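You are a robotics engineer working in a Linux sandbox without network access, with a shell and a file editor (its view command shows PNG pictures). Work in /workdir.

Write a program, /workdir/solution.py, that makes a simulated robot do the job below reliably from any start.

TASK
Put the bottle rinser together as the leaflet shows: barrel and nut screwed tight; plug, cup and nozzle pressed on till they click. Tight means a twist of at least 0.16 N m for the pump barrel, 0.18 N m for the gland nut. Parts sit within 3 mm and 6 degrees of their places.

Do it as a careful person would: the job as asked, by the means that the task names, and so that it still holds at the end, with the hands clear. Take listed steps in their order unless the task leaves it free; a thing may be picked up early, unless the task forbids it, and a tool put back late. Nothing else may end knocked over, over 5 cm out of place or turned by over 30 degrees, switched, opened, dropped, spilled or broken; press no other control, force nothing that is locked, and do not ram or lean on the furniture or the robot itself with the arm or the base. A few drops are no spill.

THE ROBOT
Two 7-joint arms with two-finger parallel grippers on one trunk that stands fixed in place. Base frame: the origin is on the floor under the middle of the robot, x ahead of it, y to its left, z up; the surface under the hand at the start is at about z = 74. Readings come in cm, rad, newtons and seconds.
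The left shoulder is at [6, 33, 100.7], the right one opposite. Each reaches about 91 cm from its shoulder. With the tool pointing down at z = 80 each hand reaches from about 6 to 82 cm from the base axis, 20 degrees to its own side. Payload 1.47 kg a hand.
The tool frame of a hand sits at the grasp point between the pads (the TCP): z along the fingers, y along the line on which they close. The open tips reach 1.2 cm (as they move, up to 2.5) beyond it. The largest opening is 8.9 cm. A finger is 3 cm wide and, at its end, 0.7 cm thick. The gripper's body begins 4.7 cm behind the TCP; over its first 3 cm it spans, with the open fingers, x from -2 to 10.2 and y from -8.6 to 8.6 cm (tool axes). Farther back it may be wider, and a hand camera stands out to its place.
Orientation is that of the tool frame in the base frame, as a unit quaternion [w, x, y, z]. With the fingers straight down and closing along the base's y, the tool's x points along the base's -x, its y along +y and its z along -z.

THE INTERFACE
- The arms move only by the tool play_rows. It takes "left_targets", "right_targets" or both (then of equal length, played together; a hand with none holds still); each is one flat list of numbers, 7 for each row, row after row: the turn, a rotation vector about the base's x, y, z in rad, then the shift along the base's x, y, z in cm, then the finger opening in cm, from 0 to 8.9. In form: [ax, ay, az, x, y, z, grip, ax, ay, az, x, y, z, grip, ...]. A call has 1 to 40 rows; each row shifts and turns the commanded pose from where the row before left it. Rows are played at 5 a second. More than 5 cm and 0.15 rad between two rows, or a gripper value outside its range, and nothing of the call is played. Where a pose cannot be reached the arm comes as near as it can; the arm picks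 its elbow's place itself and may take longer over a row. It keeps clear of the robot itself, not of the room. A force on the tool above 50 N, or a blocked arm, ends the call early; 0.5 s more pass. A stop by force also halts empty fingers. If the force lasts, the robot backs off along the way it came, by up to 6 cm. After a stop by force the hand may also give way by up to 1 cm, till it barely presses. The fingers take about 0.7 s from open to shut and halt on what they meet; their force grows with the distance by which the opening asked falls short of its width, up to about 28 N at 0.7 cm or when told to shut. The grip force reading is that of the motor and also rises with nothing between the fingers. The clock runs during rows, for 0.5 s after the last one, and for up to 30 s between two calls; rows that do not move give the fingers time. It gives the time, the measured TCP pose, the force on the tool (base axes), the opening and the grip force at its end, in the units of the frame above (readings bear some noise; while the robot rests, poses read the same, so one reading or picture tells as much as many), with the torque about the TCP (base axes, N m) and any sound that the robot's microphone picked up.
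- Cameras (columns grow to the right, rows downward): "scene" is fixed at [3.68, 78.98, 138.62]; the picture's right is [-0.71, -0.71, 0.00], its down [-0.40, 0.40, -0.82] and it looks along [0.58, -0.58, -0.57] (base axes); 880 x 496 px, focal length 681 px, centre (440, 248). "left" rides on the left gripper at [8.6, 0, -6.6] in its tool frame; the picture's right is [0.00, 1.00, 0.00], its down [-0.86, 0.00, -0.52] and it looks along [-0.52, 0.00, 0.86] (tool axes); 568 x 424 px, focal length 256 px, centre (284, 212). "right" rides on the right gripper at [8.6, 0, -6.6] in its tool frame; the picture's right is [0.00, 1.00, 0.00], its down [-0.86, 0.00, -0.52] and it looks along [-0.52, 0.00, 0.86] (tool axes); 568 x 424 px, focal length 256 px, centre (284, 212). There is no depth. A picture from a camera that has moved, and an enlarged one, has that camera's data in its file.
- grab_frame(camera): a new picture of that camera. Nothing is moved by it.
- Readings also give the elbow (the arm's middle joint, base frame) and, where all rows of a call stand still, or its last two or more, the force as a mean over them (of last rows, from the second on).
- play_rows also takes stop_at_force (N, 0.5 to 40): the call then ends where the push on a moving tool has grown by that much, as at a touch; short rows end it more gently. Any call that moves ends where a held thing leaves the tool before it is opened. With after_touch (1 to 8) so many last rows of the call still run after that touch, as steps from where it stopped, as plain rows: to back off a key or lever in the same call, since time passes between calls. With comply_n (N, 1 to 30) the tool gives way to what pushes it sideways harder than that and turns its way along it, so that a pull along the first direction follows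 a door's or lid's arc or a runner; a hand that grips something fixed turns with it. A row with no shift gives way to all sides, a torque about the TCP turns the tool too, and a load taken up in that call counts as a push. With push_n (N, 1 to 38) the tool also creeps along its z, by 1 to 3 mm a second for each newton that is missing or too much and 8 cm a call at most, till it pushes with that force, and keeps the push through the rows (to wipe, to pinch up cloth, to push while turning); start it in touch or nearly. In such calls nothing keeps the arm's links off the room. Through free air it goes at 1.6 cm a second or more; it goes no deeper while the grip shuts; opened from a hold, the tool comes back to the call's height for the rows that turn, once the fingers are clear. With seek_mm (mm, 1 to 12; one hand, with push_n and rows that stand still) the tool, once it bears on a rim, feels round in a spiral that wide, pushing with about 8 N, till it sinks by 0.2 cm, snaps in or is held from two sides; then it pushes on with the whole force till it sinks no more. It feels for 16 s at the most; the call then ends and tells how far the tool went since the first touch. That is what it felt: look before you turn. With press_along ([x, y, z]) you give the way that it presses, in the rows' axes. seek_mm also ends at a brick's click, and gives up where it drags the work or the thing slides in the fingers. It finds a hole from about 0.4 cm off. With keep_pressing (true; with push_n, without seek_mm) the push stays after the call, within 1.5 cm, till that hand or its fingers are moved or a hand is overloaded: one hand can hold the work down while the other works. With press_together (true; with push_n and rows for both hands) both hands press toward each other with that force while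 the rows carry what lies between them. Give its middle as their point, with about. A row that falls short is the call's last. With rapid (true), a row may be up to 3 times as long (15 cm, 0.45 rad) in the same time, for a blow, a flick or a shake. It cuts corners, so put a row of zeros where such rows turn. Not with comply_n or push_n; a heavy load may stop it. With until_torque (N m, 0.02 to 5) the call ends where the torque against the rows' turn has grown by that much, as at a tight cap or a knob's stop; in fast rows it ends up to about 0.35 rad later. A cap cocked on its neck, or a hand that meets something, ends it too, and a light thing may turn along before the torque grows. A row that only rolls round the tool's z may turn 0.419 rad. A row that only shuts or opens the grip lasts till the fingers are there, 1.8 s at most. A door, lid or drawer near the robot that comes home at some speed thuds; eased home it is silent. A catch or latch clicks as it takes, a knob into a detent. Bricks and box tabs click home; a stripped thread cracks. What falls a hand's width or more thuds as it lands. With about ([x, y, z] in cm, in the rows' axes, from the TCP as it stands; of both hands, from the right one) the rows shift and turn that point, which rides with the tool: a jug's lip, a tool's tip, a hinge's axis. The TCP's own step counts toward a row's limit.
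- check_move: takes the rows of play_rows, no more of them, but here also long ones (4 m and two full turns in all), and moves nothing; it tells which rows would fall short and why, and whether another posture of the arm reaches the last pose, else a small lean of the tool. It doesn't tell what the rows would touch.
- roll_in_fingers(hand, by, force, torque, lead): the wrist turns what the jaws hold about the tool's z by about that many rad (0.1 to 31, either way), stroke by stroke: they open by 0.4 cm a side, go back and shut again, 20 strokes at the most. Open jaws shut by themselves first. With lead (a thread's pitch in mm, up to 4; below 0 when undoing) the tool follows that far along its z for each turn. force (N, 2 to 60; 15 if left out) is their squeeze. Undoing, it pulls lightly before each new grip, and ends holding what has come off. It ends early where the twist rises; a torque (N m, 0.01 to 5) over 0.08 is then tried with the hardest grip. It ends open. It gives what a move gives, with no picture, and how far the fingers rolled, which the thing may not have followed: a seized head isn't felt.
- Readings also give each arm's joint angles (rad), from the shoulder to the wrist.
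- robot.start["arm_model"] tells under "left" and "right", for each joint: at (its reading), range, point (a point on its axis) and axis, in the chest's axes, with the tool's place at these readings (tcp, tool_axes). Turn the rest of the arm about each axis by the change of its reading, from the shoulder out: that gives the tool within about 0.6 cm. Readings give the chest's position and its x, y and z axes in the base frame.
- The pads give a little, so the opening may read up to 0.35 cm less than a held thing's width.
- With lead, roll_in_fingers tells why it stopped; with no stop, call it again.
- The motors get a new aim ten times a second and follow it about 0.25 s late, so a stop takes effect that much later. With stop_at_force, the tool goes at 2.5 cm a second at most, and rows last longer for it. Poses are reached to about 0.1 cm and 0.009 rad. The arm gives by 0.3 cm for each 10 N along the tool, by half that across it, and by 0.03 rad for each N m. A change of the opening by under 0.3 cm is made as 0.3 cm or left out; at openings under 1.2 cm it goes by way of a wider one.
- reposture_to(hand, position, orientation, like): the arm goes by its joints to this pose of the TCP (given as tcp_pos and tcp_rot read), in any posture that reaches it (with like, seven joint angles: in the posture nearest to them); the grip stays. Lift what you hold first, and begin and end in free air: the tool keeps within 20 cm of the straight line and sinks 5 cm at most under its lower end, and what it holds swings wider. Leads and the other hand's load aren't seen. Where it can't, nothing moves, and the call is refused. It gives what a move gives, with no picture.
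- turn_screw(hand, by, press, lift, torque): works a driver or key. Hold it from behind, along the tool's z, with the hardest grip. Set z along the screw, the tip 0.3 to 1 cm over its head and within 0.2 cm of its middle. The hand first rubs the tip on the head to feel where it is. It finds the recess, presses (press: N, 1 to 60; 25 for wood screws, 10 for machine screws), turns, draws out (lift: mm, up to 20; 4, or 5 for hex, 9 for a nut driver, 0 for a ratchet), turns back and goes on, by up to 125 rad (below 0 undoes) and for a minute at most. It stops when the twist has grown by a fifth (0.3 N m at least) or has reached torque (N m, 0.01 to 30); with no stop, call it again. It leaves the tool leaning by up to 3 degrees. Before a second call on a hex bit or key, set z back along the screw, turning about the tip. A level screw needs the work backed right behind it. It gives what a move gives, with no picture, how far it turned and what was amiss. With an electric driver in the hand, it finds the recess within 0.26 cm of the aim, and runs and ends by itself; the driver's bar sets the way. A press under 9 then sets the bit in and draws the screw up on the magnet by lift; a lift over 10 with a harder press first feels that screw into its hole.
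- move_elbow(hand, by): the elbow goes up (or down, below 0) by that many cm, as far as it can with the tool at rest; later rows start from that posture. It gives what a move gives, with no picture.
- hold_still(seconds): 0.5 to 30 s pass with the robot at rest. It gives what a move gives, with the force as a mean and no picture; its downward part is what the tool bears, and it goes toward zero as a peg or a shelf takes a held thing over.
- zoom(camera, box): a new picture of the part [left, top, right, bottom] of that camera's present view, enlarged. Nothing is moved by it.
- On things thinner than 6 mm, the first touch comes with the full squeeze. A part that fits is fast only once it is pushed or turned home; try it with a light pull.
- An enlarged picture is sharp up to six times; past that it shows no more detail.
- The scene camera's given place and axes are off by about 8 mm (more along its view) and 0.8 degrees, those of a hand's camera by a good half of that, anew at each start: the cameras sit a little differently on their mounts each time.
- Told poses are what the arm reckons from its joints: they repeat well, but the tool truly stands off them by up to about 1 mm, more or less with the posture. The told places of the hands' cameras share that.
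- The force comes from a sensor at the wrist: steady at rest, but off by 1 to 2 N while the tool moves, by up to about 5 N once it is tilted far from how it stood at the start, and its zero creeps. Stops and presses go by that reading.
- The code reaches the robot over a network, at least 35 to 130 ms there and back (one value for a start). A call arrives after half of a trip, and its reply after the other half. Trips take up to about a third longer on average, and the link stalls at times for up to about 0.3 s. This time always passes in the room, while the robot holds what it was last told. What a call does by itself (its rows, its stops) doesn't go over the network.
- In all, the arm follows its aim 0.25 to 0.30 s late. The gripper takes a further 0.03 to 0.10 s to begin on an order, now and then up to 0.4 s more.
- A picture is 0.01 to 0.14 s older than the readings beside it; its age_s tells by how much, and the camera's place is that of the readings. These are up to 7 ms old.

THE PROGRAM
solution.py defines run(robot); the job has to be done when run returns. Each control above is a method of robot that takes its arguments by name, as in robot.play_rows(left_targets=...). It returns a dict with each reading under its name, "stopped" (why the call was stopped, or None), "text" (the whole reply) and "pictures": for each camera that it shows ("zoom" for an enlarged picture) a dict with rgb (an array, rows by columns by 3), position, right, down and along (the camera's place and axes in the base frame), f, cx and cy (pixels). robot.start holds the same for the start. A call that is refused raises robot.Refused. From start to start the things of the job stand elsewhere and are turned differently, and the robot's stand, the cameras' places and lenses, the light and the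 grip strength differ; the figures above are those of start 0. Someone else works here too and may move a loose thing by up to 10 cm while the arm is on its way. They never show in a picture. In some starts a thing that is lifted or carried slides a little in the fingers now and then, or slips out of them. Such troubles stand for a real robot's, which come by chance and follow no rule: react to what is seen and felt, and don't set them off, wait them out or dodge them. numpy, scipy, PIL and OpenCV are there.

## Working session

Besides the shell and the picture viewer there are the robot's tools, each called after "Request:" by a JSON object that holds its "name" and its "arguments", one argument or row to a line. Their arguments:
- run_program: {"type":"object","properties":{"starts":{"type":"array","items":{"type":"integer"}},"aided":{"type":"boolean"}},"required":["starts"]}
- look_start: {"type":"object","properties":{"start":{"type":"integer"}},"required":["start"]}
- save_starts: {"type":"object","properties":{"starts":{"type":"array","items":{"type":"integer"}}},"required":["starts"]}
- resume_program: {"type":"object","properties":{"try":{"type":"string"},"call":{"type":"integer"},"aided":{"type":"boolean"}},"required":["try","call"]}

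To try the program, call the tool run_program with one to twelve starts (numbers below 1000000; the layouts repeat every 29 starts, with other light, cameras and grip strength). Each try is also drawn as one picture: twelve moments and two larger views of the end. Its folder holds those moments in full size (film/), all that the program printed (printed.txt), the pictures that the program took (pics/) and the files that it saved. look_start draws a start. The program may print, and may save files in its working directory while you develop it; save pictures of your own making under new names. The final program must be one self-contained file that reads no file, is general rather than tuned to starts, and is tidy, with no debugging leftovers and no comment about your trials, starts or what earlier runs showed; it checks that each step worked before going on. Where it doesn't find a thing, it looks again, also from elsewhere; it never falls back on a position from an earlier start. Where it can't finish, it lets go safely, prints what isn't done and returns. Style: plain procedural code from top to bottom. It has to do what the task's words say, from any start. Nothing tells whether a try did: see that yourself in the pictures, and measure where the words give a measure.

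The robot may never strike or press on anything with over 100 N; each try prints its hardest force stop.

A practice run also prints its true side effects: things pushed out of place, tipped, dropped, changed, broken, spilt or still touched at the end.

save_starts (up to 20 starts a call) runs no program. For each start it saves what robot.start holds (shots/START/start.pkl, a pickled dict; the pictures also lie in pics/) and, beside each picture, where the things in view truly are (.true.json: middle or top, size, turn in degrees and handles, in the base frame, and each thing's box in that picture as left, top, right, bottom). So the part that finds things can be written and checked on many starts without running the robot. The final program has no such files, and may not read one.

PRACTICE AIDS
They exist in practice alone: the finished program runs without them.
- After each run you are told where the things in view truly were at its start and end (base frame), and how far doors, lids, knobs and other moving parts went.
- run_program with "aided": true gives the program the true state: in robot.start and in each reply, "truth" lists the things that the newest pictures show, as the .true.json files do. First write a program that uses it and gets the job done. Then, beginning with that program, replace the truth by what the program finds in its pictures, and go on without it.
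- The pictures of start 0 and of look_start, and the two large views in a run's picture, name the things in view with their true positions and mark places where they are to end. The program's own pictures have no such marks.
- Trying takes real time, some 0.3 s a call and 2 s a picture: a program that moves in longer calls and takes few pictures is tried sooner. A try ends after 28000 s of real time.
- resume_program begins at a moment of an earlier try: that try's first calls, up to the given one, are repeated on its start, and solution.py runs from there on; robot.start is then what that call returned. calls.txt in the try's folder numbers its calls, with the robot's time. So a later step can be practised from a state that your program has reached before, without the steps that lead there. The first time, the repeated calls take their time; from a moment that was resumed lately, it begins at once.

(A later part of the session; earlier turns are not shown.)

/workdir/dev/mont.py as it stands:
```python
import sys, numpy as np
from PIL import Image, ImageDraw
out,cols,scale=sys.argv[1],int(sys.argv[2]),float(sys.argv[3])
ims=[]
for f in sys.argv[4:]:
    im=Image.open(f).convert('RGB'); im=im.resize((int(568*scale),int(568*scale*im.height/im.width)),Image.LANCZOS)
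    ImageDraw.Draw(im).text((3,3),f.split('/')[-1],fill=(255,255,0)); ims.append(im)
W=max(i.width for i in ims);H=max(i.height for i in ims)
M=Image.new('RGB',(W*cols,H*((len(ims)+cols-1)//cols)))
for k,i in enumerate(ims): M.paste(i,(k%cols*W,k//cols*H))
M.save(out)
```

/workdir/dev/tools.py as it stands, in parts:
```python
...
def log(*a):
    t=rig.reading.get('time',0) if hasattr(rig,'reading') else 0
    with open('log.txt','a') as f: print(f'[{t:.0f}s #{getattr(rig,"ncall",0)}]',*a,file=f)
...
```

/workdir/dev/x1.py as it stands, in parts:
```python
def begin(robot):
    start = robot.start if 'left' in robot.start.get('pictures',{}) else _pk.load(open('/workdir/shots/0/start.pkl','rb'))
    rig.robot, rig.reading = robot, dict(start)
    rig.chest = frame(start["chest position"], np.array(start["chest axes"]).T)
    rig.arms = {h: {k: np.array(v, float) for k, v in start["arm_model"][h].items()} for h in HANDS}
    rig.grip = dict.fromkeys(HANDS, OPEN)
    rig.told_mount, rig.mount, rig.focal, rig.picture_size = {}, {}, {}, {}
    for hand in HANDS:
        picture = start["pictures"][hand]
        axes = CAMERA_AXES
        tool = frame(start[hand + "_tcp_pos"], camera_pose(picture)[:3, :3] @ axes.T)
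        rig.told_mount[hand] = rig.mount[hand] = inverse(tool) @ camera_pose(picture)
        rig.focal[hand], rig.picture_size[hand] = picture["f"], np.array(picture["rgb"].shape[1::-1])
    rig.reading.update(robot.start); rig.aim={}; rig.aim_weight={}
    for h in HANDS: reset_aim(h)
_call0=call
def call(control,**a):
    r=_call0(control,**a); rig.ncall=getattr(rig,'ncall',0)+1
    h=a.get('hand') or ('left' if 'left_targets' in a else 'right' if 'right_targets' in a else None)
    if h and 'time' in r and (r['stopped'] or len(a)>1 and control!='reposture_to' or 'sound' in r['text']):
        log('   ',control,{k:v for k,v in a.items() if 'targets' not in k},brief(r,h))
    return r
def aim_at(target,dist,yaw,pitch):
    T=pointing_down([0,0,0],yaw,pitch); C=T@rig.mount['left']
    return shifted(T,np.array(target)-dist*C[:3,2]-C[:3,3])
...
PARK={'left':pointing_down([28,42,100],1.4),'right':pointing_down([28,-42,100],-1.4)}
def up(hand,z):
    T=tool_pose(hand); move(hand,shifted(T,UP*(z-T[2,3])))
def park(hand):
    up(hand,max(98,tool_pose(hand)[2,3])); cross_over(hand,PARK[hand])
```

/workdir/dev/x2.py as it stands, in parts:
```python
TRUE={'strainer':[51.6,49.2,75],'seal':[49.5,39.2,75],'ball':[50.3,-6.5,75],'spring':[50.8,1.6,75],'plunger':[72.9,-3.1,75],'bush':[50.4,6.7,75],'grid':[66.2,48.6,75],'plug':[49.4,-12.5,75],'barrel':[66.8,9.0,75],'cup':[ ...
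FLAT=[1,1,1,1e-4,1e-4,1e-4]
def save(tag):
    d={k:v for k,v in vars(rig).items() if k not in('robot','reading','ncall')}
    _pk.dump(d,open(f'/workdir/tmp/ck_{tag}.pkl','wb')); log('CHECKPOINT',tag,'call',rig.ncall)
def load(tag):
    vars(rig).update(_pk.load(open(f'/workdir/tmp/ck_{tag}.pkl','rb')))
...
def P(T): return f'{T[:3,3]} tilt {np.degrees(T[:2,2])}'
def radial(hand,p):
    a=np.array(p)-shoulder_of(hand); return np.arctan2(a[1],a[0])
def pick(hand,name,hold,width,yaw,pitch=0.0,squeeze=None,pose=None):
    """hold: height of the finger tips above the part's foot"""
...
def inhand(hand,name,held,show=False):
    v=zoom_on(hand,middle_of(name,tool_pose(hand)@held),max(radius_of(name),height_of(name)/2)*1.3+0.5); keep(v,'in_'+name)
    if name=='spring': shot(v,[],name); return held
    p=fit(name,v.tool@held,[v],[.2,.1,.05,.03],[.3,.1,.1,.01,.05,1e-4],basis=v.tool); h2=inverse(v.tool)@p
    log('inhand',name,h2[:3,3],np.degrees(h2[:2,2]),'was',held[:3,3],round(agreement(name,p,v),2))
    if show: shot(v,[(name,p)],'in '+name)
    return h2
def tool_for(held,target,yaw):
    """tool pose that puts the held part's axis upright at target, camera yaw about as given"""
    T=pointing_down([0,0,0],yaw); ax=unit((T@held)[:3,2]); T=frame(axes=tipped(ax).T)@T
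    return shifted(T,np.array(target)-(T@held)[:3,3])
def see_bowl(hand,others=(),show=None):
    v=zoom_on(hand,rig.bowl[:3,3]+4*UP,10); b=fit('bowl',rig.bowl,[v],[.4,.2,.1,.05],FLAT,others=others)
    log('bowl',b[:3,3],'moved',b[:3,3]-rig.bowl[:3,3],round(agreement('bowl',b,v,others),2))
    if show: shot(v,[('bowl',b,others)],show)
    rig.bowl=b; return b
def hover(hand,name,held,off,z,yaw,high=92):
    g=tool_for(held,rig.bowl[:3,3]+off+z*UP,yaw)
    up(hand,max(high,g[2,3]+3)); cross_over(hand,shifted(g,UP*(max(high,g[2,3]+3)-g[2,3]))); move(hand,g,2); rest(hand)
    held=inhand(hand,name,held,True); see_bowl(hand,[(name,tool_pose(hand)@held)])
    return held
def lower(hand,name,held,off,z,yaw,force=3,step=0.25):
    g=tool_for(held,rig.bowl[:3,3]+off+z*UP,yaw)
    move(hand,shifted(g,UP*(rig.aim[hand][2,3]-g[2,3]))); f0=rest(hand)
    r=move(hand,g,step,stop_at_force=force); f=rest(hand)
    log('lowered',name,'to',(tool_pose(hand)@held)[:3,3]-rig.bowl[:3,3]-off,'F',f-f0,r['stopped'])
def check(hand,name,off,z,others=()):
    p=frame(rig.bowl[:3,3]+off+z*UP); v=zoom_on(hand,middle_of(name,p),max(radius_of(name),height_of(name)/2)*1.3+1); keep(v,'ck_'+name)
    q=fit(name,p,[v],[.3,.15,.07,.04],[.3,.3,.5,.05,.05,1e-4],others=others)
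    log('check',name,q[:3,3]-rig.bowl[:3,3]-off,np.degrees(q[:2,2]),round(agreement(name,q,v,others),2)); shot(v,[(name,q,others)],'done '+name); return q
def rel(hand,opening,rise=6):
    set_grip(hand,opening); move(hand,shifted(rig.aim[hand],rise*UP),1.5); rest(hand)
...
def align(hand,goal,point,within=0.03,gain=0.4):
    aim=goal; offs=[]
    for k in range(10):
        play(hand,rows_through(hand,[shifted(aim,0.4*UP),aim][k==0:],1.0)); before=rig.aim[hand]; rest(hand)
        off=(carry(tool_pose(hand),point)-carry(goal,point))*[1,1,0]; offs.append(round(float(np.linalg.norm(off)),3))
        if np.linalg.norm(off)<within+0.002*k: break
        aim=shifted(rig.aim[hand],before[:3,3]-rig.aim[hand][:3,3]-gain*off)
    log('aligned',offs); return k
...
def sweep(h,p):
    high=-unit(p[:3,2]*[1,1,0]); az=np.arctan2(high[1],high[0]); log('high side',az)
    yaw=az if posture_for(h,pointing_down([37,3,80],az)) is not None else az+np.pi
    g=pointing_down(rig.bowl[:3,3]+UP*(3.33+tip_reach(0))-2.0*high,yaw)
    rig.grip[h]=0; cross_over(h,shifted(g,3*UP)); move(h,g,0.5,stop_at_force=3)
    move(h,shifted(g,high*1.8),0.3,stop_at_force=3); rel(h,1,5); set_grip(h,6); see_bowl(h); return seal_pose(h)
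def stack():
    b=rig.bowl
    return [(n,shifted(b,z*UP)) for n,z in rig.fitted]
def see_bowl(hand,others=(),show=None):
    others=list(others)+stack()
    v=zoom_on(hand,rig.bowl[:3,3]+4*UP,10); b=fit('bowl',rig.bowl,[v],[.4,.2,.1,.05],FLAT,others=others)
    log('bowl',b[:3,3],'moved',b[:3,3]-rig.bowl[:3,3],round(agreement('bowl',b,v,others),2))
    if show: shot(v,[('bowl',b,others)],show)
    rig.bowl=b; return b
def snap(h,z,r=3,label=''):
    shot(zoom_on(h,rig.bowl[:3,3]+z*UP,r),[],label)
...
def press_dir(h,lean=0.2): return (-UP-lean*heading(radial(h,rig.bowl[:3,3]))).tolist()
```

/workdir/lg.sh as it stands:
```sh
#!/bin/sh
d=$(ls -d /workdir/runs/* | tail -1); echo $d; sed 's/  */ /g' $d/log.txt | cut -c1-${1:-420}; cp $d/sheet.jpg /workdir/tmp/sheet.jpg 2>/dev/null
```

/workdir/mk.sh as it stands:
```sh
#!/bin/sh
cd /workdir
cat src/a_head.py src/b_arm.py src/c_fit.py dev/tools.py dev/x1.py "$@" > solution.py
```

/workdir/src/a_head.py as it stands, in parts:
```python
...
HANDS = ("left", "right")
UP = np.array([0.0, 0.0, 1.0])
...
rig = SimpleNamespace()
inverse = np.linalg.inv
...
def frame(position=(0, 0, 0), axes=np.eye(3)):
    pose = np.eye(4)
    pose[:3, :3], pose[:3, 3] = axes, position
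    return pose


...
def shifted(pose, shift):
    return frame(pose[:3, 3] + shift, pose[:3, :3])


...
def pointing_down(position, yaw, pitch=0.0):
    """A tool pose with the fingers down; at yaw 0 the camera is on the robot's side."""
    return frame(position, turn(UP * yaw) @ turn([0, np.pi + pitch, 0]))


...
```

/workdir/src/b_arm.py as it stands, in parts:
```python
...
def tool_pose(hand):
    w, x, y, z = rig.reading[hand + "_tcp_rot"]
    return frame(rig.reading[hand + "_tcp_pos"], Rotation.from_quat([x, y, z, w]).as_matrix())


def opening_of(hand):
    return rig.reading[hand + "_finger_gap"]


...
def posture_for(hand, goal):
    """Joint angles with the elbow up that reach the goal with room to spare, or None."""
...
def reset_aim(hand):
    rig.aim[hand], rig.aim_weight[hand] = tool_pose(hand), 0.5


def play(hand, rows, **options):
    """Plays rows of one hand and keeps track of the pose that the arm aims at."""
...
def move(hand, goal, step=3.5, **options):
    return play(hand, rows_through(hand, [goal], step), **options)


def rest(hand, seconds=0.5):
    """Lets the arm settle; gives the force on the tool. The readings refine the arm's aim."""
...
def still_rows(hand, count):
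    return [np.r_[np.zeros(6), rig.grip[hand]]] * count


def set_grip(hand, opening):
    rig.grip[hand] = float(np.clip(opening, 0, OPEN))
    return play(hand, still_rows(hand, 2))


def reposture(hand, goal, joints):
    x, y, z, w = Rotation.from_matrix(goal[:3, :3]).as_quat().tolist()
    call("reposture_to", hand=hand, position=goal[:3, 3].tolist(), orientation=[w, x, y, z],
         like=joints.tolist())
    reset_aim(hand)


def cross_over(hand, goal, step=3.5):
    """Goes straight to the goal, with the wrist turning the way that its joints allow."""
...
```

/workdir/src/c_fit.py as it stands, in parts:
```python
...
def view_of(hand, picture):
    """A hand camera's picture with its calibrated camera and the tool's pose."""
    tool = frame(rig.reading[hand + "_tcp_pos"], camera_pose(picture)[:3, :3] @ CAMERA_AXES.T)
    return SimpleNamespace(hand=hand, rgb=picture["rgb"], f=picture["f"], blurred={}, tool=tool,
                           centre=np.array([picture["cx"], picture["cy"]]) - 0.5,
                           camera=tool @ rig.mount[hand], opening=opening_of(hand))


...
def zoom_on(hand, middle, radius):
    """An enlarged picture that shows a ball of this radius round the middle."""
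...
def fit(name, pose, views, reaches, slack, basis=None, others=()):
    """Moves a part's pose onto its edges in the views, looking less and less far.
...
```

Request:
{"name": "resume_program", "arguments": {
  "try": "023_start0",
  "call": 660
}}

```text
start 0: the program ran to its end; ended at 926 s after 33 calls; force stops 0; side effects: none; picture: runs/024_start0/film.png
truly, at the start (base frame, cm): rinser bowl middle [59.6, 23.6, 77.0], turned -3.0 degrees; strainer ring middle [51.6, 49.2, 76.2], turned -166.0 degrees; seal ring middle [49.5, 39.2, 75.2], turned 151.0 degrees; valve ball middle [50.3, -6.5, 75.7], turned 16.0 degrees; spring middle [50.8, 1.6, 77.2], turned 90.0 degrees; plunger middle [72.9, -3.1, 79.7], turned 92.0 degrees; guide bush middle [50.4, 6.7, 76.1], turned 131.0 degrees; drip grid middle [66.2, 48.6, 76.2], turned 96.0 degrees; drain plug middle [49.4, -12.5, 76.2], turned 104.0 degrees; pump barrel middle [66.8, 9.0, 78.7], turned -173.0 degrees; gland nut middle [65.2, -18.5, 74.8], turned -101.0 degrees; bottle cup middle [75.4, -15.1, 76.8], turned -84.0 degrees; spray nozzle middle [59.9, -20.1, 75.3], turned -49.0 degrees; pump board middle [62.9, -3.6, 75.2], turned -88.0 degrees; muslin middle [35.0, -48.3, 75.9], its own corners [[25.5, -52.3, 74.1], [29.8, -45.0, 74.1], [40.3, -45.8, 74.1], [34.4, -55.4, 74.2]], 23% lying open
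truly, at the end (base frame, cm): rinser bowl middle [36.8, 3.0, 77.0], turned 114.0 degrees; strainer ring middle [36.7, 3.0, 76.0], turned -53.0 degrees; seal ring middle [36.8, 2.9, 75.6], turned -97.0 degrees; plunger middle [36.8, 3.0, 86.4], turned 56.0 degrees; guide bush middle [36.8, 3.0, 83.9], turned 55.0 degrees; drip grid middle [66.2, 48.4, 76.2], turned 94.0 degrees; pump barrel middle [36.8, 3.0, 79.7], turned -90.0 degrees; gland nut middle [36.8, 3.0, 83.3], turned 171.0 degrees; bottle cup middle [75.4, -15.1, 76.8], turned -84.0 degrees; spray nozzle middle [59.9, -20.1, 75.3], turned -49.0 degrees; muslin middle [35.0, -48.3, 75.9], its own corners [[25.5, -52.3, 74.1], [29.8, -45.0, 74.1], [40.3, -45.8, 74.1], [34.4, -55.4, 74.2]], 23% lying open; pump board middle [62.9, -3.6, 75.2], turned -88.0 degrees; blue glass cloth middle [52.6, -50.7, 76.0], its own corners [[52.3, -51.0, 74.1], [57.0, -39.0, 75.8], [57.8, -43.5, 77.1], [42.7, -56.3, 74.1]], 22% lying open
```

```bash
cd /workdir && ./lg.sh 220 | cut -d' ' -f2-
```

```text
/workdir/runs/024_start0
#3] [66.213 48.614 75.034] tilt [0. 0.]
#5] play_rows {'stop_at_force': 5} left p[66.02 48.22 78.78] F[-0.3, -0.2, 0.1] M[0.01, -0.04, -0.01] gap 6.72 0.0 
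#7] 5.48 [-34.714 -0.025]
#8] inhand grid [1.954 0.009 3.272] [-34.744 -0.106] was [1.93 0. 3.251] 0.75
#11] [-0.11 -0.34 -0.43]
#12] inhand grid [1.954 0.01 3.269] [-34.755 -0.108] was [1.954 0.009 3.272] 0.73
#14] 5.48
#15] inhand grid [1.955 0.009 3.269] [-34.753 -0.115] was [1.954 0.01 3.269] 0.74
#17] 5.48
#18] inhand grid [1.955 0.01 3.27 ] [-34.752 -0.119] was [1.955 0.009 3.269] 0.75
#20] 5.48
#21] inhand grid [1.956 0.011 3.27 ] [-34.757 -0.123] was [1.955 0.01 3.27 ] 0.74
#23] 5.48
#24] inhand grid [1.957 0.011 3.269] [-34.755 -0.128] was [1.956 0.011 3.27 ] 0.73
#26] 5.48
#27] inhand grid [1.957 0.011 3.27 ] [-34.755 -0.133] was [1.957 0.011 3.269] 0.73
#28] play_rows {} left p[65.95 48.21 96.44] F[-0.5, -0.4, -0.2] M[0.06, -0.04, -0.02] gap 0.0 22.4 heard: thud | stopped in row 6 (left hand): the held thing left the tool; the commanded pose is now the measured on
#32] inhand grid [1.976 0.022 3.283] [-34.628 -0.148] was [1.957 0.011 3.27 ] 0.13
#33] bowl [36.827 2.987 74.09 ] moved [0.051 0.071 0.074] 0.75
```

View /workdir/tmp/sheet.jpg

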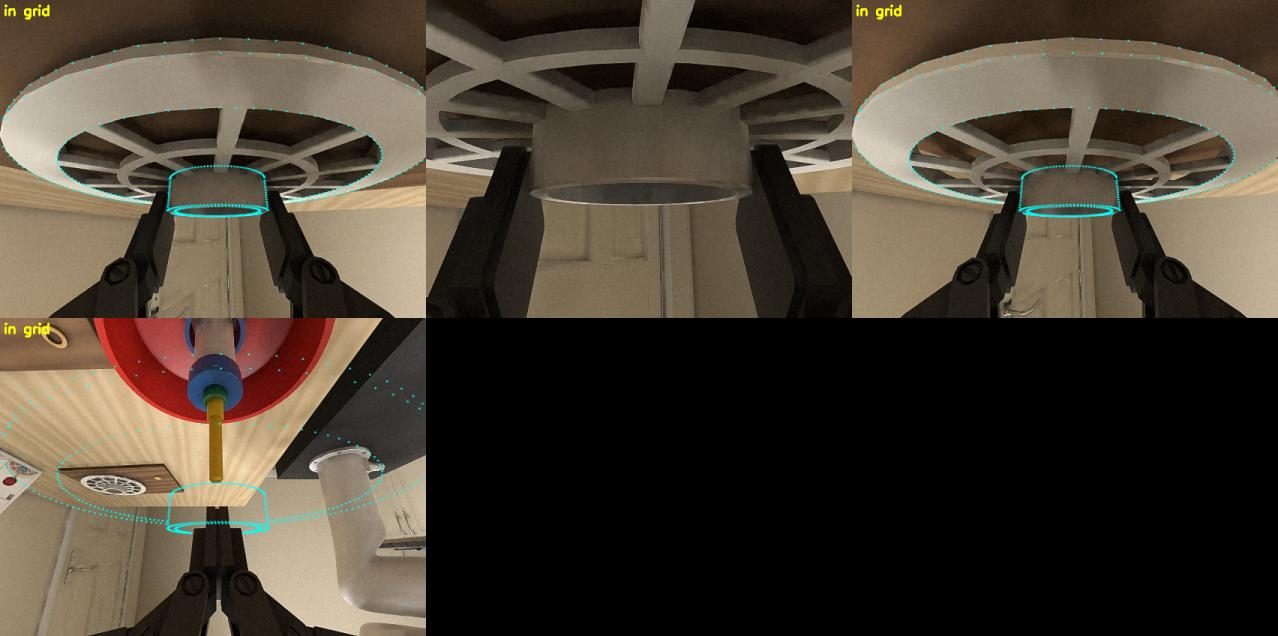

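```bash
cd /workdir && cat > dev/e18.py <<'EOF'
def run(robot):
    begin(robot); load('j'); h='left'; reset_aim(h); up(h,102)
    pose=frame([66.2,48.4,75]); yaw=1.2
    cross_over(h,aim_at(pose[:3,3],30,yaw,0)); rest(h); v=zoom_on(h,pose[:3,3],10); pose=fit('grid',pose,[v],[.4,.2,.1,.05],FLAT); log(P(pose))
    g=pointing_down(pose[:3,3]+1.75*UP,yaw,-0.65)@frame([-0.9,0,-1.85]); rig.grip[h]=6.7
    cross_over(h,shifted(g,8*UP)); move(h,g,1,stop_at_force=5); rest(h); held=inverse(tool_pose(h))@pose; set_grip(h,0); held[1,3]=0
    up(h,81); log(rest(h)); held=inhand(h,'grid',held)
    yaw=1.6; held=hover(h,'grid',held,Z,17.8,yaw,high=98)
    if opening_of(h)<3: return
    align(h,tool_for(held,rig.bowl[:3,3]+11*UP,yaw),held[:3,3]); lower(h,'grid',held,Z,5.2,yaw,step=0.4)
    snap(h,8,6,'grid'); rel(h,6.7,13); cross_over(h,aim_at(rig.bowl[:3,3]+6*UP,30,yaw,0)); rest(h); see_bowl(h); check(h,'grid',Z,5.4,stack()); park(h); rig.fitted+=[('grid',5.4)]; save('k')
    h='right'; yaw=radial(h,TRUE['cup'])-np.pi
    held=pick(h,'cup',2.6,5.4,yaw,pitch=0.2); yaw=-2.0
    held=hover(h,'cup',held,Z,17.8,yaw,high=98)
    if opening_of(h)<3: return
    check(h,'plunger',Z,7.66,stack()[:2]+stack()[3:]+[('cup',tool_pose(h)@held)])
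    align(h,tool_for(held,rig.bowl[:3,3]+17.4*UP,yaw),held[:3,3]); lower(h,'cup',held,Z,12,yaw,step=0.4)
    for f in (8,14,20,26):
        r=play(h,still_rows(h,5),push_n=f,press_along=press_dir(h)); log((tool_pose(h)@held)[:3,3]-rig.bowl[:3,3],opening_of(h))
        if 'snap' in r['text']: break
    inhand(h,'cup',held,True); rel(h,6.6,5); see_bowl(h); check(h,'cup',Z,12.36); rig.fitted+=[('cup',12.36)]; save('l')
    held=pick(h,'nozzle',0.5,1.7,-0.6); yaw=-1.0
    held=hover(h,'nozzle',held,Z,17.8,yaw,high=98)
    if opening_of(h)<1: return
    align(h,tool_for(held,rig.bowl[:3,3]+17.4*UP,yaw),held[:3,3]); lower(h,'nozzle',held,Z,15,yaw,step=0.25)
    for f in (8,14,20,26):
        r=play(h,still_rows(h,5),push_n=f,press_along=press_dir(h)); log((tool_pose(h)@held)[:3,3]-rig.bowl[:3,3],opening_of(h))
        if 'snap' in r['text']: break
    inhand(h,'nozzle',held,True); rel(h,3,5); see_bowl(h); check(h,'nozzle',Z,16.1); save('m'); park(h)
EOF
./mk.sh dev/x2.py dev/e18.py
```

```text
(no output)
```

Request:
{"name": "resume_program", "arguments": {
  "try": "024_start0",
  "call": 693
}}

```text
start 0: the program ran to its end; ended at 950 s after 17 calls; force stops 0; side effects: none; picture: runs/025_start0/film.png
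truly, at the start (base frame, cm): rinser bowl middle [59.6, 23.6, 77.0], turned -3.0 degrees; strainer ring middle [51.6, 49.2, 76.2], turned -166.0 degrees; seal ring middle [49.5, 39.2, 75.2], turned 151.0 degrees; valve ball middle [50.3, -6.5, 75.7], turned 16.0 degrees; spring middle [50.8, 1.6, 77.2], turned 90.0 degrees; plunger middle [72.9, -3.1, 79.7], turned 92.0 degrees; guide bush middle [50.4, 6.7, 76.1], turned 131.0 degrees; drip grid middle [66.2, 48.6, 76.2], turned 96.0 degrees; drain plug middle [49.4, -12.5, 76.2], turned 104.0 degrees; pump barrel middle [66.8, 9.0, 78.7], turned -173.0 degrees; gland nut middle [65.2, -18.5, 74.8], turned -101.0 degrees; bottle cup middle [75.4, -15.1, 76.8], turned -84.0 degrees; spray nozzle middle [59.9, -20.1, 75.3], turned -49.0 degrees; pump board middle [62.9, -3.6, 75.2], turned -88.0 degrees; muslin middle [35.0, -48.3, 75.9], its own corners [[25.5, -52.3, 74.1], [29.8, -45.0, 74.1], [40.3, -45.8, 74.1], [34.4, -55.4, 74.2]], 23% lying open
truly, at the end (base frame, cm): rinser bowl middle [36.8, 3.0, 77.0], turned 114.0 degrees; strainer ring middle [36.7, 3.0, 76.0], turned -53.0 degrees; seal ring middle [36.8, 2.9, 75.6], turned -97.0 degrees; plunger middle [36.8, 3.0, 86.4], turned 56.0 degrees; guide bush middle [36.8, 3.0, 83.9], turned 55.0 degrees; drip grid middle [62.9, 36.9, 76.2], turned 86.0 degrees; pump barrel middle [36.8, 3.0, 79.7], turned -90.0 degrees; gland nut middle [36.8, 3.0, 83.3], turned 171.0 degrees; bottle cup middle [75.4, -15.1, 76.8], turned -84.0 degrees; spray nozzle middle [59.9, -20.1, 75.3], turned -49.0 degrees; muslin middle [35.0, -48.3, 75.9], its own corners [[25.5, -52.3, 74.1], [29.8, -45.0, 74.1], [40.3, -45.8, 74.1], [34.4, -55.4, 74.2]], 23% lying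 open; pump board middle [62.9, -3.6, 75.2], turned -88.0 degrees; blue glass cloth middle [52.6, -50.7, 76.0], its own corners [[52.3, -51.0, 74.1], [57.0, -39.0, 75.8], [57.8, -43.5, 77.1], [42.7, -56.3, 74.1]], 22% lying open
```

```bash
cd /workdir && ./lg.sh 250 | sed "s/'press_along': [^}]*//; s/stopped in row.*/STOP/" | cut -d' ' -f2-
```

```text
/workdir/runs/025_start0
#4] [66.274 48.359 74.83 ] tilt [0. 0.]
#6] play_rows {'stop_at_force': 5} left p[66.17 47.98 78.56] F[0.1, -0.2, 0.0] M[0.02, 0.03, 0.01] gap 6.68 0.0 
#10] [-0.12 -0.1 -0.06]
#11] inhand grid [1.933 0.011 3.248] [-34.491 -0.197] was [1.956 0. 3.235] 0.18
#16] inhand grid [1.943 0.004 3.278] [-34.029 -0.202] was [1.933 0.011 3.248] 0.13
#17] bowl [36.819 2.92 74.066] moved [0.043 0.004 0.049] 0.76
```

View /workdir/tmp/sheet.jpg

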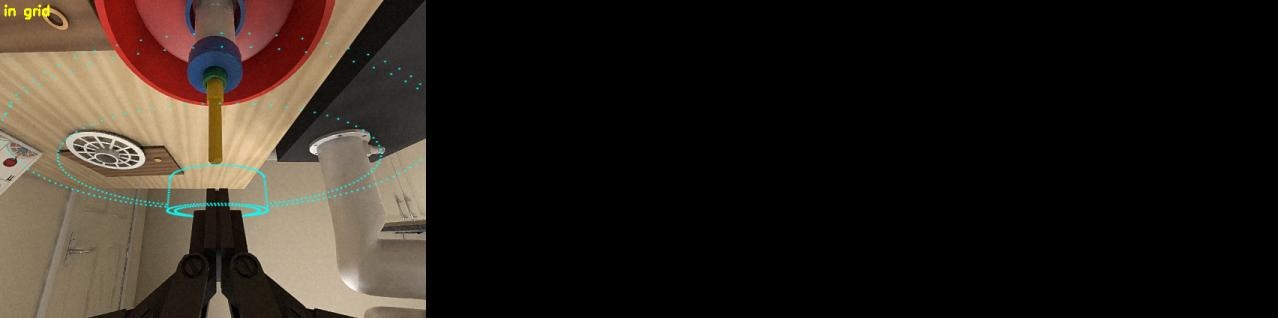

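```bash
cd /workdir && ls runs/025_start0/pics/*.png | tail -4; python dev/mont.py tmp/m.png 2 0.8 $(ls runs/025_start0/pics/*.png | tail -4 | head -2)
```

```text
runs/025_start0/pics/764_zoom.png
runs/025_start0/pics/771_zoom.png
runs/025_start0/pics/776_zoom.png
runs/025_start0/pics/777_zoom.png
```

View /workdir/tmp/m.png

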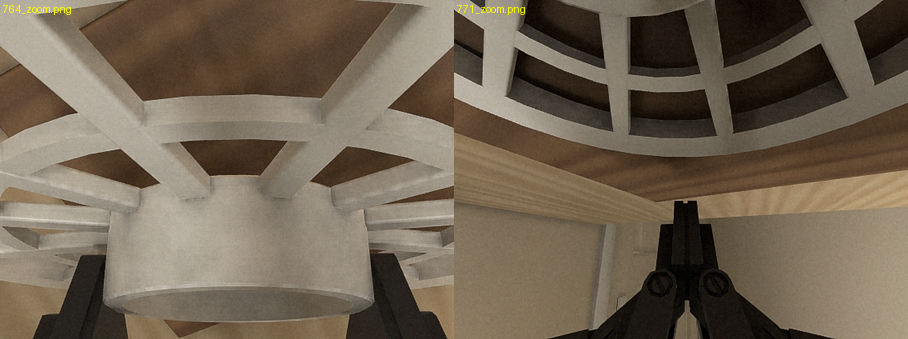

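```bash
cd /workdir && python - <<'EOF'
s=open('dev/x1.py').read()
s=s.replace("rig.reading.update(robot.start); rig.aim={}","rig.reading.update(robot.start)\n    if hasattr(robot,'hold_still'): call('hold_still',seconds=0.5)\n    rig.aim={}")
open('dev/x1.py','w').write(s)
s=open('dev/x2.py').read()
s=s.replace("'rb')))\nSHOTS","'rb')))\n    for h in HANDS: reset_aim(h)\nSHOTS")
open('dev/x2.py','w').write(s)
EOF
./mk.sh dev/x2.py dev/e18.py
```

```text
(no output)
```

Request:
{"name": "resume_program", "arguments": {
  "try": "024_start0",
  "call": 693
}}

```text
start 0: the program ran to its end; ended at 952 s after 18 calls; force stops 0; side effects: none; picture: runs/026_start0/film.png
truly, at the start (base frame, cm): rinser bowl middle [59.6, 23.6, 77.0], turned -3.0 degrees; strainer ring middle [51.6, 49.2, 76.2], turned -166.0 degrees; seal ring middle [49.5, 39.2, 75.2], turned 151.0 degrees; valve ball middle [50.3, -6.5, 75.7], turned 16.0 degrees; spring middle [50.8, 1.6, 77.2], turned 90.0 degrees; plunger middle [72.9, -3.1, 79.7], turned 92.0 degrees; guide bush middle [50.4, 6.7, 76.1], turned 131.0 degrees; drip grid middle [66.2, 48.6, 76.2], turned 96.0 degrees; drain plug middle [49.4, -12.5, 76.2], turned 104.0 degrees; pump barrel middle [66.8, 9.0, 78.7], turned -173.0 degrees; gland nut middle [65.2, -18.5, 74.8], turned -101.0 degrees; bottle cup middle [75.4, -15.1, 76.8], turned -84.0 degrees; spray nozzle middle [59.9, -20.1, 75.3], turned -49.0 degrees; pump board middle [62.9, -3.6, 75.2], turned -88.0 degrees; muslin middle [35.0, -48.3, 75.9], its own corners [[25.5, -52.3, 74.1], [29.8, -45.0, 74.1], [40.3, -45.8, 74.1], [34.4, -55.4, 74.2]], 23% lying open
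truly, at the end (base frame, cm): rinser bowl middle [36.8, 3.0, 77.0], turned 114.0 degrees; strainer ring middle [36.7, 3.0, 76.0], turned -53.0 degrees; seal ring middle [36.8, 2.9, 75.6], turned -97.0 degrees; plunger middle [36.8, 3.0, 86.4], turned 56.0 degrees; guide bush middle [36.8, 3.0, 83.9], turned 55.0 degrees; drip grid middle [62.9, 35.5, 76.0], turned 94.0 degrees; pump barrel middle [36.8, 3.0, 79.7], turned -90.0 degrees; gland nut middle [36.8, 3.0, 83.3], turned 171.0 degrees; bottle cup middle [75.4, -15.1, 76.8], turned -84.0 degrees; spray nozzle middle [59.9, -20.1, 75.3], turned -49.0 degrees; muslin middle [35.0, -48.3, 75.9], its own corners [[25.5, -52.3, 74.1], [29.8, -45.0, 74.1], [40.3, -45.8, 74.1], [34.4, -55.4, 74.2]], 23% lying open; pump board middle [62.9, -3.6, 75.2], turned -88.0 degrees; blue glass cloth middle [52.6, -50.7, 76.0], its own corners [[52.3, -51.0, 74.1], [57.0, -39.0, 75.8], [57.8, -43.5, 77.1], [42.7, -56.3, 74.1]], 22% lying open
```

```bash
cd /workdir && ./lg.sh 250 | sed "s/'press_along': [^}]*//; s/stopped in row.*/STOP/" | cut -d' ' -f2-
```

```text
/workdir/runs/026_start0
#5] [66.179 48.369 75.031] tilt [ 0. -0.]
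#7] play_rows {'stop_at_force': 5} left p[66.07 47.98 78.83] F[-0.1, -0.6, 0.0] M[0.07, -0.01, 0.01] gap 6.72 0.2 
#11] [ 0.04 0.23 -0.41]
#12] inhand grid [2.029 0.003 3.291] [-34.693 -0.08 ] was [1.983 0. 3.29 ] 0.17
#17] inhand grid [2.025 0.019 3.297] [-34.722 -0.107] was [2.029 0.003 3.291] 0.14
#18] bowl [36.828 2.964 74.044] moved [0.052 0.048 0.027] 0.76
```

View /workdir/tmp/sheet.jpg

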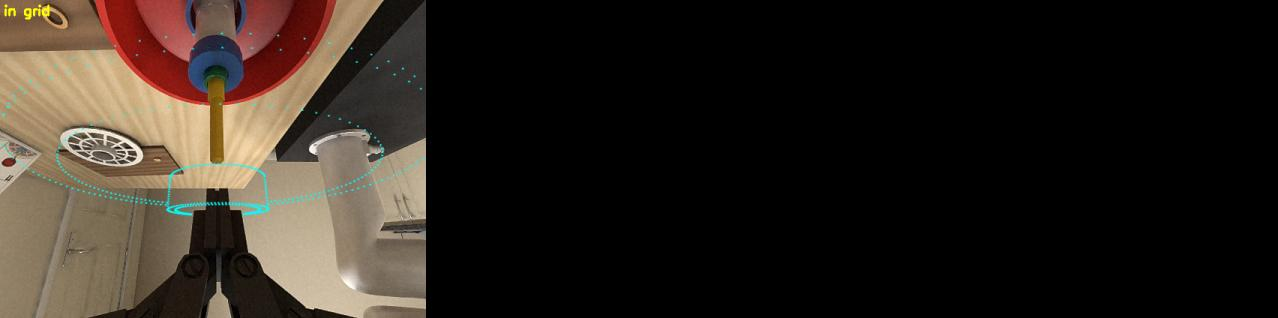

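```bash
cd /workdir && tail -20 runs/026_start0/calls.txt | tr '\n' ';'; ls runs/026_start0/film runs/026_start0/pics/*.png | tail -22 | tr '\n' ' '; python dev/mont.py tmp/m.png 2 0.8 $(ls runs/026_start0/pics/*.png | tail -4 | head -2)
```

```text
692 925.6 s zoom;693 925.8 s zoom;694 926.8 s hold_still;695 927.8 s play_rows;696 931.8 s play_rows;697 932.8 s hold_still;698 932.8 s zoom;699 934.9 s play_rows;700 938.6 s play_rows;701 939.7 s hold_still;702 941.5 s play_rows;703 942.2 s play_rows;704 943.3 s hold_still;705 943.3 s zoom;706 945.1 s play_rows;707 949.3 s play_rows;708 950.3 s play_rows;709 951.4 s hold_still;710 951.4 s zoom;711 951.5 s zoom;runs/026_start0/pics/760_zoom.png runs/026_start0/pics/765_zoom.png runs/026_start0/pics/772_zoom.png runs/026_start0/pics/777_zoom.png runs/026_start0/pics/778_zoom.png  runs/026_start0/film: 00_926s.png 01_926s.png 02_926s.png 03_926s.png 04_926s.png 05_926s.png 06_952s.png 07_952s.png 08_952s.png 09_952s.png 10_952s.png 11_952s.png 
```

View /workdir/tmp/m.png

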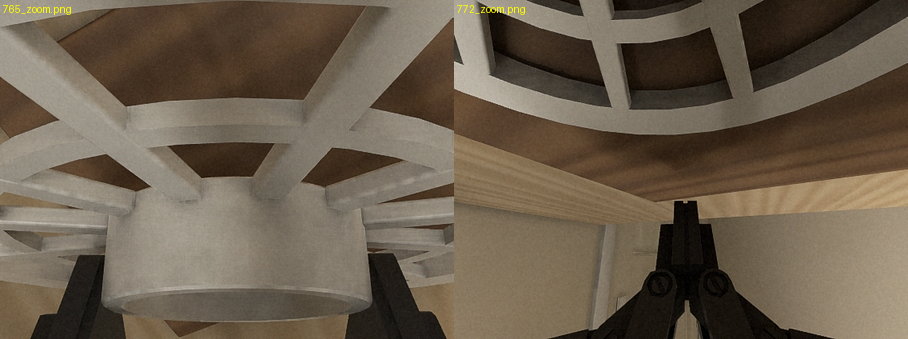

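```bash
cd /workdir && for n in 760 765 772; do tr -d ' \n' < runs/026_start0/pics/${n}_zoom.json | cut -c1-330; echo; done; ls -la runs/026_start0/pics | tail -12; ls runs/026_start0/pics | wc -l; python dev/mont.py tmp/m.png 3 0.5 runs/026_start0/pics/760_zoom.png runs/026_start0/film/05* runs/026_start0/film/06*
```

```text
{"position":[37.23,-8.37,97.92],"right":[-0.9995,-0.0314,-0.0028],"down":[-0.0141,0.3685,0.9295],"along":[-0.0282,0.9291,-0.3688],"f":292.4,"cx":281.1,"cy":242.0,"age_s":0.027}

{"position":[60.45,34.2,101.01],"right":[-0.9311,0.3649,-0.0039],"down":[0.3097,0.7959,0.5201],"along":[0.1929,0.4831,-0.854],"f":634.5,"cx":280.9,"cy":213.7,"age_s":0.049}

{"position":[62.19,37.85,81.16],"right":[-0.9319,0.3626,-0.0025],"down":[0.1317,0.3452,0.9292],"along":[0.3378,0.8656,-0.3694],"f":256.2,"cx":284.0,"cy":212.0,"age_s":0.031}

drwxr-xr-x 2 agent agent   4096 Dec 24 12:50 .
drwxr-xr-x 4 agent agent   4096 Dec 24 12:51 ..
-rw-r--r-- 1 agent agent    199 Jan  1  1970 760_zoom.json
-rw-r--r-- 1 agent agent 388851 Jan  1  1970 760_zoom.png
-rw-r--r-- 1 agent agent    195 Jan  1  1970 765_zoom.json
-rw-r--r-- 1 agent agent 378528 Jan  1  1970 765_zoom.png
-rw-r--r-- 1 agent agent    196 Jan  1  1970 772_zoom.json
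-rw-r--r-- 1 agent agent 376889 Jan  1  1970 772_zoom.png
-rw-r--r-- 1 agent agent    197 Jan  1  1970 777_zoom.json
-rw-r--r-- 1 agent agent 401362 Jan  1  1970 777_zoom.png
-rw-r--r-- 1 agent agent    197 Jan  1  1970 778_zoom.json
-rw-r--r-- 1 agent agent 396028 Jan  1  1970 778_zoom.png
10
```

View /workdir/tmp/m.png

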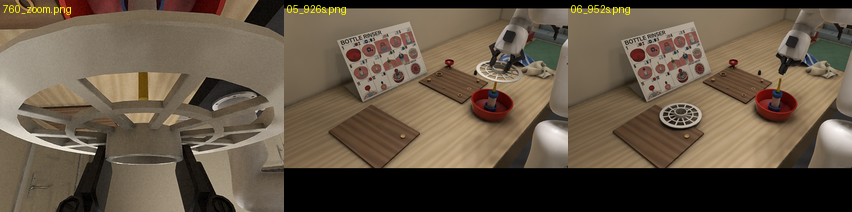

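```bash
cd /workdir && python - <<'EOF'
s=open('dev/e18.py').read()
a=s.index("reset_aim(h); up(h,102)"); b=s.index("    yaw=1.6; held=hover")
s=s[:a]+"rig.grip[h]=0\n    if opening_of(h)<3: return\n    held=inverse(pointing_down([0,0,0],0,-0.65)); held[:3,3]=[1.957,0.011,3.27]\n"+s[b:]
open('dev/e18.py','w').write(s)
EOF
./mk.sh dev/x2.py dev/e18.py
```

```text
(no output)
```

Request:
{"name": "resume_program", "arguments": {
  "try": "024_start0",
  "call": 693
}}

```text
start 0: the program ran to its end; ended at 1052 s after 104 calls; force stops 0; side effects: none; picture: runs/027_start0/film.png
truly, at the start (base frame, cm): rinser bowl middle [59.6, 23.6, 77.0], turned -3.0 degrees; strainer ring middle [51.6, 49.2, 76.2], turned -166.0 degrees; seal ring middle [49.5, 39.2, 75.2], turned 151.0 degrees; valve ball middle [50.3, -6.5, 75.7], turned 16.0 degrees; spring middle [50.8, 1.6, 77.2], turned 90.0 degrees; plunger middle [72.9, -3.1, 79.7], turned 92.0 degrees; guide bush middle [50.4, 6.7, 76.1], turned 131.0 degrees; drip grid middle [66.2, 48.6, 76.2], turned 96.0 degrees; drain plug middle [49.4, -12.5, 76.2], turned 104.0 degrees; pump barrel middle [66.8, 9.0, 78.7], turned -173.0 degrees; gland nut middle [65.2, -18.5, 74.8], turned -101.0 degrees; bottle cup middle [75.4, -15.1, 76.8], turned -84.0 degrees; spray nozzle middle [59.9, -20.1, 75.3], turned -49.0 degrees; pump board middle [62.9, -3.6, 75.2], turned -88.0 degrees; muslin middle [35.0, -48.3, 75.9], its own corners [[25.5, -52.3, 74.1], [29.8, -45.0, 74.1], [40.3, -45.8, 74.1], [34.4, -55.4, 74.2]], 23% lying open
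truly, at the end (base frame, cm): rinser bowl middle [36.8, 3.0, 77.0], turned 114.0 degrees; strainer ring middle [36.7, 3.0, 76.0], turned -53.0 degrees; plunger middle [36.8, 2.9, 86.4], turned 50.0 degrees; guide bush middle [36.8, 3.0, 83.9], turned 55.0 degrees; drip grid middle [36.9, 2.7, 80.7], turned 110.0 degrees; pump barrel middle [36.8, 3.0, 79.7], turned -90.0 degrees; gland nut middle [36.8, 3.0, 83.3], turned 171.0 degrees; bottle cup middle [36.8, 2.9, 88.3], turned -42.0 degrees; spray nozzle middle [36.8, 2.9, 91.5], turned -71.0 degrees; muslin middle [35.0, -48.3, 75.9], its own corners [[25.5, -52.3, 74.1], [29.8, -45.0, 74.1], [40.3, -45.8, 74.1], [34.4, -55.4, 74.2]], 23% lying open; blue glass cloth middle [52.6, -50.7, 76.0], its own corners [[52.3, -51.0, 74.1], [57.0, -39.0, 75.8], [57.8, -43.5, 77.1], [42.7, -56.3, 74.1]], 22% lying open; grid board middle [61.7, 48.1, 74.8], turned -84.0 degrees
```

```bash
cd /workdir && ./lg.sh 250 | sed "s/'press_along': [^}]*//; s/stopped in row.*/STOP/" | cut -d' ' -f2-
```

```text
/workdir/runs/027_start0
#6] inhand grid [2.026 0.018 3.265] [-34.764 -0.299] was [1.957 0.011 3.27 ] 0.65
#7] bowl [36.808 2.977 74.065] moved [0.032 0.061 0.048] 0.47
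#15] aligned [0.038, 0.043, 0.1, 0.007]
#18] play_rows {'stop_at_force': 3} left p[36.84 2.6 83.35] F[-0.3, 0.4, 0.5] M[-0.06, -0.08, 0.01] gap 5.36 24.5 STOP
#19] lowered grid to [0.027 0. 5.461] F [-0.25 0.45 0.89] STOP
#26] bowl [36.904 2.733 74.372] moved [ 0.096 -0.244 0.308] 0.45
#27] check grid [-0.006 -0.024 5.152] [-0.143 0.193] 0.9
#29] CHECKPOINT k call 29
#34] see cup [ 75.41 -15.141 74.957] tilt [-0. -0.] 0.6987634192279412
#36] play_rows {'stop_at_force': 8} right p[ 74.97 -15.25 79.73] F[0.9, 0.1, 0.6] M[-0.03, 0.13, 0.01] gap 6.64 0.0 
#38] gap 5.08 27.1 held [-0.512 0.008 4.807]
#41] inhand cup [-0.516 -0.002 4.854] [11.081 -0.037] was [-0.512 0. 4.807] 0.38
#46] inhand cup [-0.539 -0.007 4.878] [11.25 -0.054] was [-0.516 -0.002 4.854] 0.42
#47] bowl [36.86 2.865 74.323] moved [-0.043 0.132 -0.05 ] 0.33
#48] check plunger [-0.039 0.14 7.665] [-0.023 -0.076] 0.83
#52] aligned [0.06, 0.025]
#55] play_rows {'stop_at_force': 3} right p[36.71 2.56 91.42] F[0.5, 0.3, 1.2] M[-0.01, 0.1, 0.02] gap 5.32 28.0 STOP
#56] lowered cup to [-0.045 0.02 12.228] F [-0.21 0.13 0.82] STOP
#57] play_rows {'push_n': 8, } right p[36.72 2.52 91.41] F[-0.13, 0.06, 7.11] M[0.01, 0.15, 0.02] gap 5.32 27.6 
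#57] [ 0.031 0.067 12.2 ] 5.32
#58] play_rows {'push_n': 14, } right p[36.75 2.59 91.37] F[-0.11, -0.6, 13.46] M[0.02, 0.15, 0.03] gap 5.32 27.7 
#58] [ 0.077 0.148 12.162] 5.32
#59] play_rows {'push_n': 20, } right p[36.8 2.62 91.12] F[-0.11, -0.58, 17.58] M[0.03, 0.09, 0.03] gap 5.32 27.6 
#59] [ 0.147 0.202 11.915] 5.32
#60] play_rows {'push_n': 26, } right p[36.69 2.64 90.46] F[-0.69, -0.91, 21.51] M[0.07, 0.16, 0.04] gap 5.12 28.0 heard: snap
#60] [ 0.032 0.23 11.255] 5.12
#61] inhand cup [-0.475 -0.01 4.878] [11.508 -0.063] was [-0.539 -0.007 4.878] 0.22
#65] bowl [36.806 2.974 74.117] moved [-0.054 0.109 -0.205] 0.33
#66] check cup [ 0.034 -0.076 12.337] [-0.097 -0.127] 0.78
#66] CHECKPOINT l call 66
#71] see nozzle [ 59.944 -20.115 73.996] tilt [-0. 0.] 0.7590761579905883
#73] play_rows {'stop_at_force': 8} right p[ 59.99 -20.07 77.04] F[0.9, -0.1, 0.4] M[0.0, 0.12, 0.0] gap 2.84 0.0 
#75] gap 1.68 28.0 held [ 0.097 -0.051 3.014]
#78] inhand nozzle [0.079 0.001 3.027] [-0.012 0.388] was [0.097 0. 3.014] 0.73
#83] inhand nozzle [0.073 0.001 3.035] [-0.108 0.369] was [0.079 0.001 3.027] 0.69
#84] bowl [36.789 2.949 74.148] moved [-0.017 -0.024 0.031] 0.37
#90] aligned [0.08, 0.035, 0.018]
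#93] play_rows {'stop_at_force': 3} right p[36.84 2.94 93.99] F[0.7, -0.3, 1.3] M[0.01, 0.1, 0.0] gap 1.68 28.0 STOP
#94] lowered nozzle to [-0.046 0.018 16.828] F [-0.01 -0.15 1.13] STOP
#95] play_rows {'push_n': 8, } right p[36.79 2.87 93.72] F[0.86, -0.21, 5.23] M[-0.03, 0.09, 0.0] gap 1.68 28.6 
#95] [-0.01 0.009 16.538] 1.68
#96] play_rows {'push_n': 14, } right p[36.74 2.86 93.15] F[0.87, -0.31, 9.29] M[-0.04, 0.09, 0.0] gap 1.68 27.6 heard: snap
#96] [-0.069 -0.017 15.967] 1.68
#97] inhand nozzle [0.061 0.002 3.043] [0.023 0.343] was [0.073 0.001 3.035] 0.68
#101] bowl [36.783 2.955 74.157] moved [-0.006 0.005 0.009] 0.42
#102] check nozzle [ 0.066 -0.053 16.045] [0.583 0.126] 0.63
#102] CHECKPOINT m call 102
```

View /workdir/tmp/sheet.jpg

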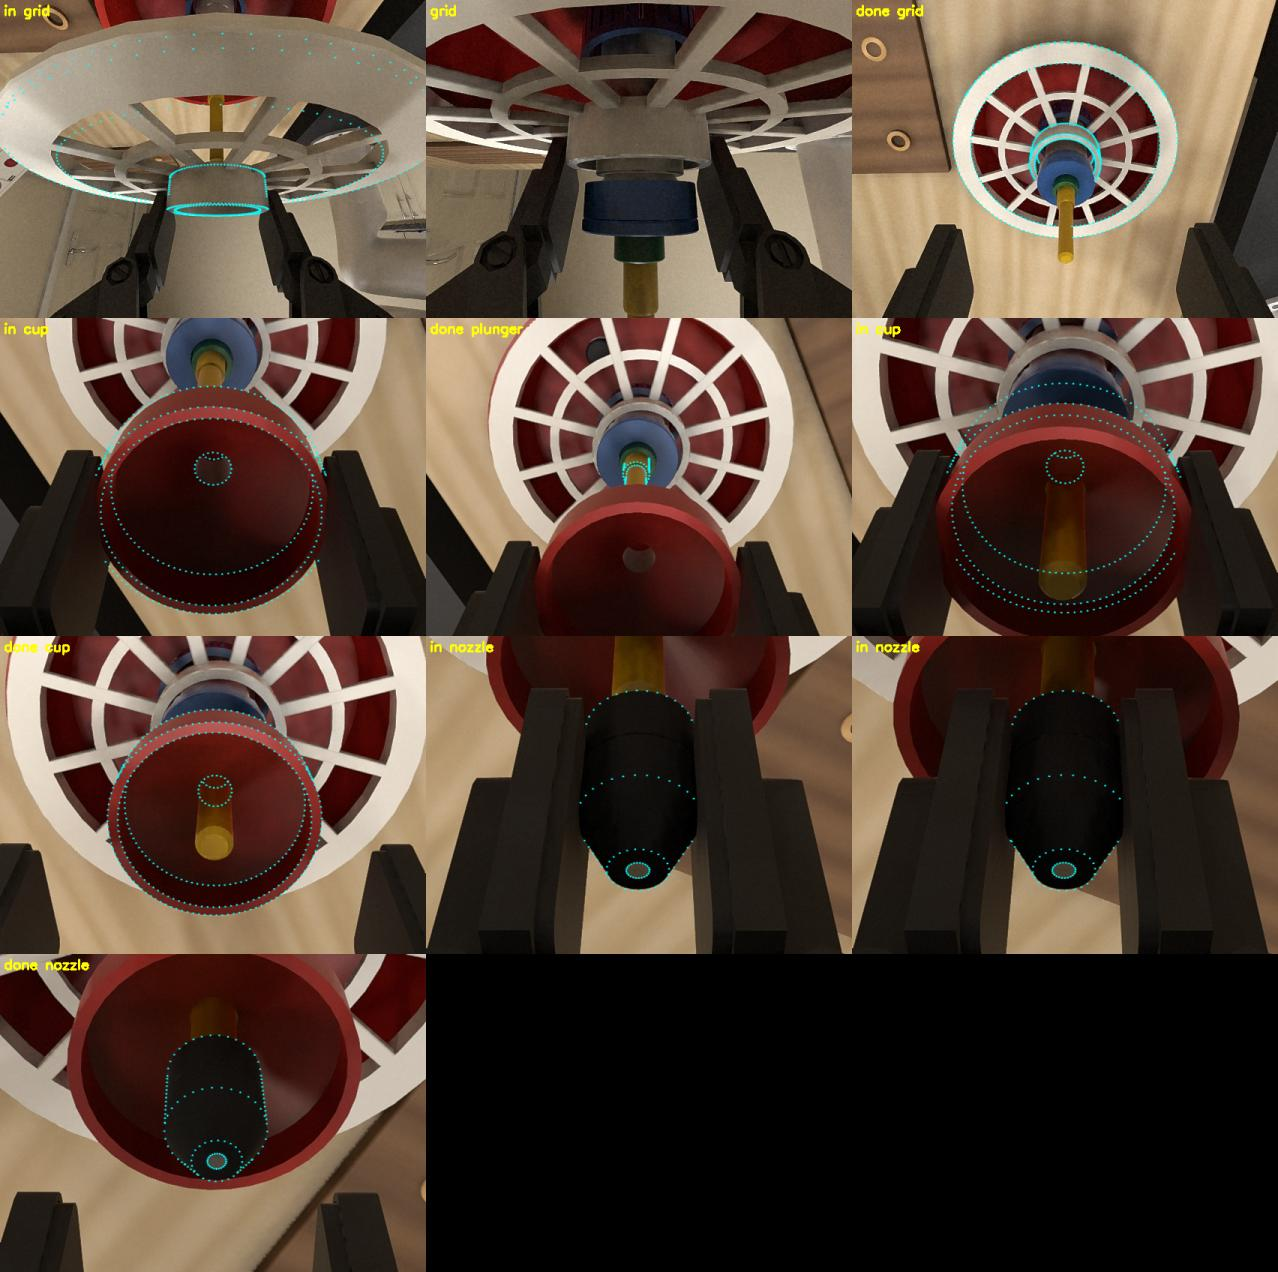

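```bash
cd /workdir && mkdir -p data && cat > dev/e20.py <<'EOF'
def wide_view(hand):
    size=rig.picture_size[hand]; half=size/2; tiles=[]
    for corner in ((0,0),(1,0),(0,1),(1,1)):
        r=call('zoom',camera=hand,box=np.r_[half*corner,half*corner+half].tolist()); tiles.append(view_of(hand,r['pictures']['zoom']))
        for t in r.get('truth',[]) if isinstance(r.get('truth'),list) else []: TR[t['name']]=t
    v=tiles[0]; v.rgb=np.vstack([np.hstack([t.rgb for t in tiles[k:k+2]]) for k in (0,2)]); return v
TR={}
def run(robot):
    begin(robot); out=[]
    for h in HANDS: reposture(h,PARK[h],posture_for(h,PARK[h]))
    for h,ys in (('left',(44,22,0)),('right',(-2,-24))):
        for y in ys:
            cross_over(h,pointing_down([57,y,100],np.pi/2*(1 if h=='left' else -1))); rest(h); v=wide_view(h); out.append(dict(vars(v)))
        park(h)
    st={k:v for k,v in robot.start.items() if k!='pictures'}
    _pk.dump(dict(views=out,mount=rig.mount,start=st,truth=TR,sample=str(call('grab_frame',camera='left').get('truth'))[:1500]),open('survey.pkl','wb'))
EOF
./mk.sh dev/e20.py
```

```text
(no output)
```

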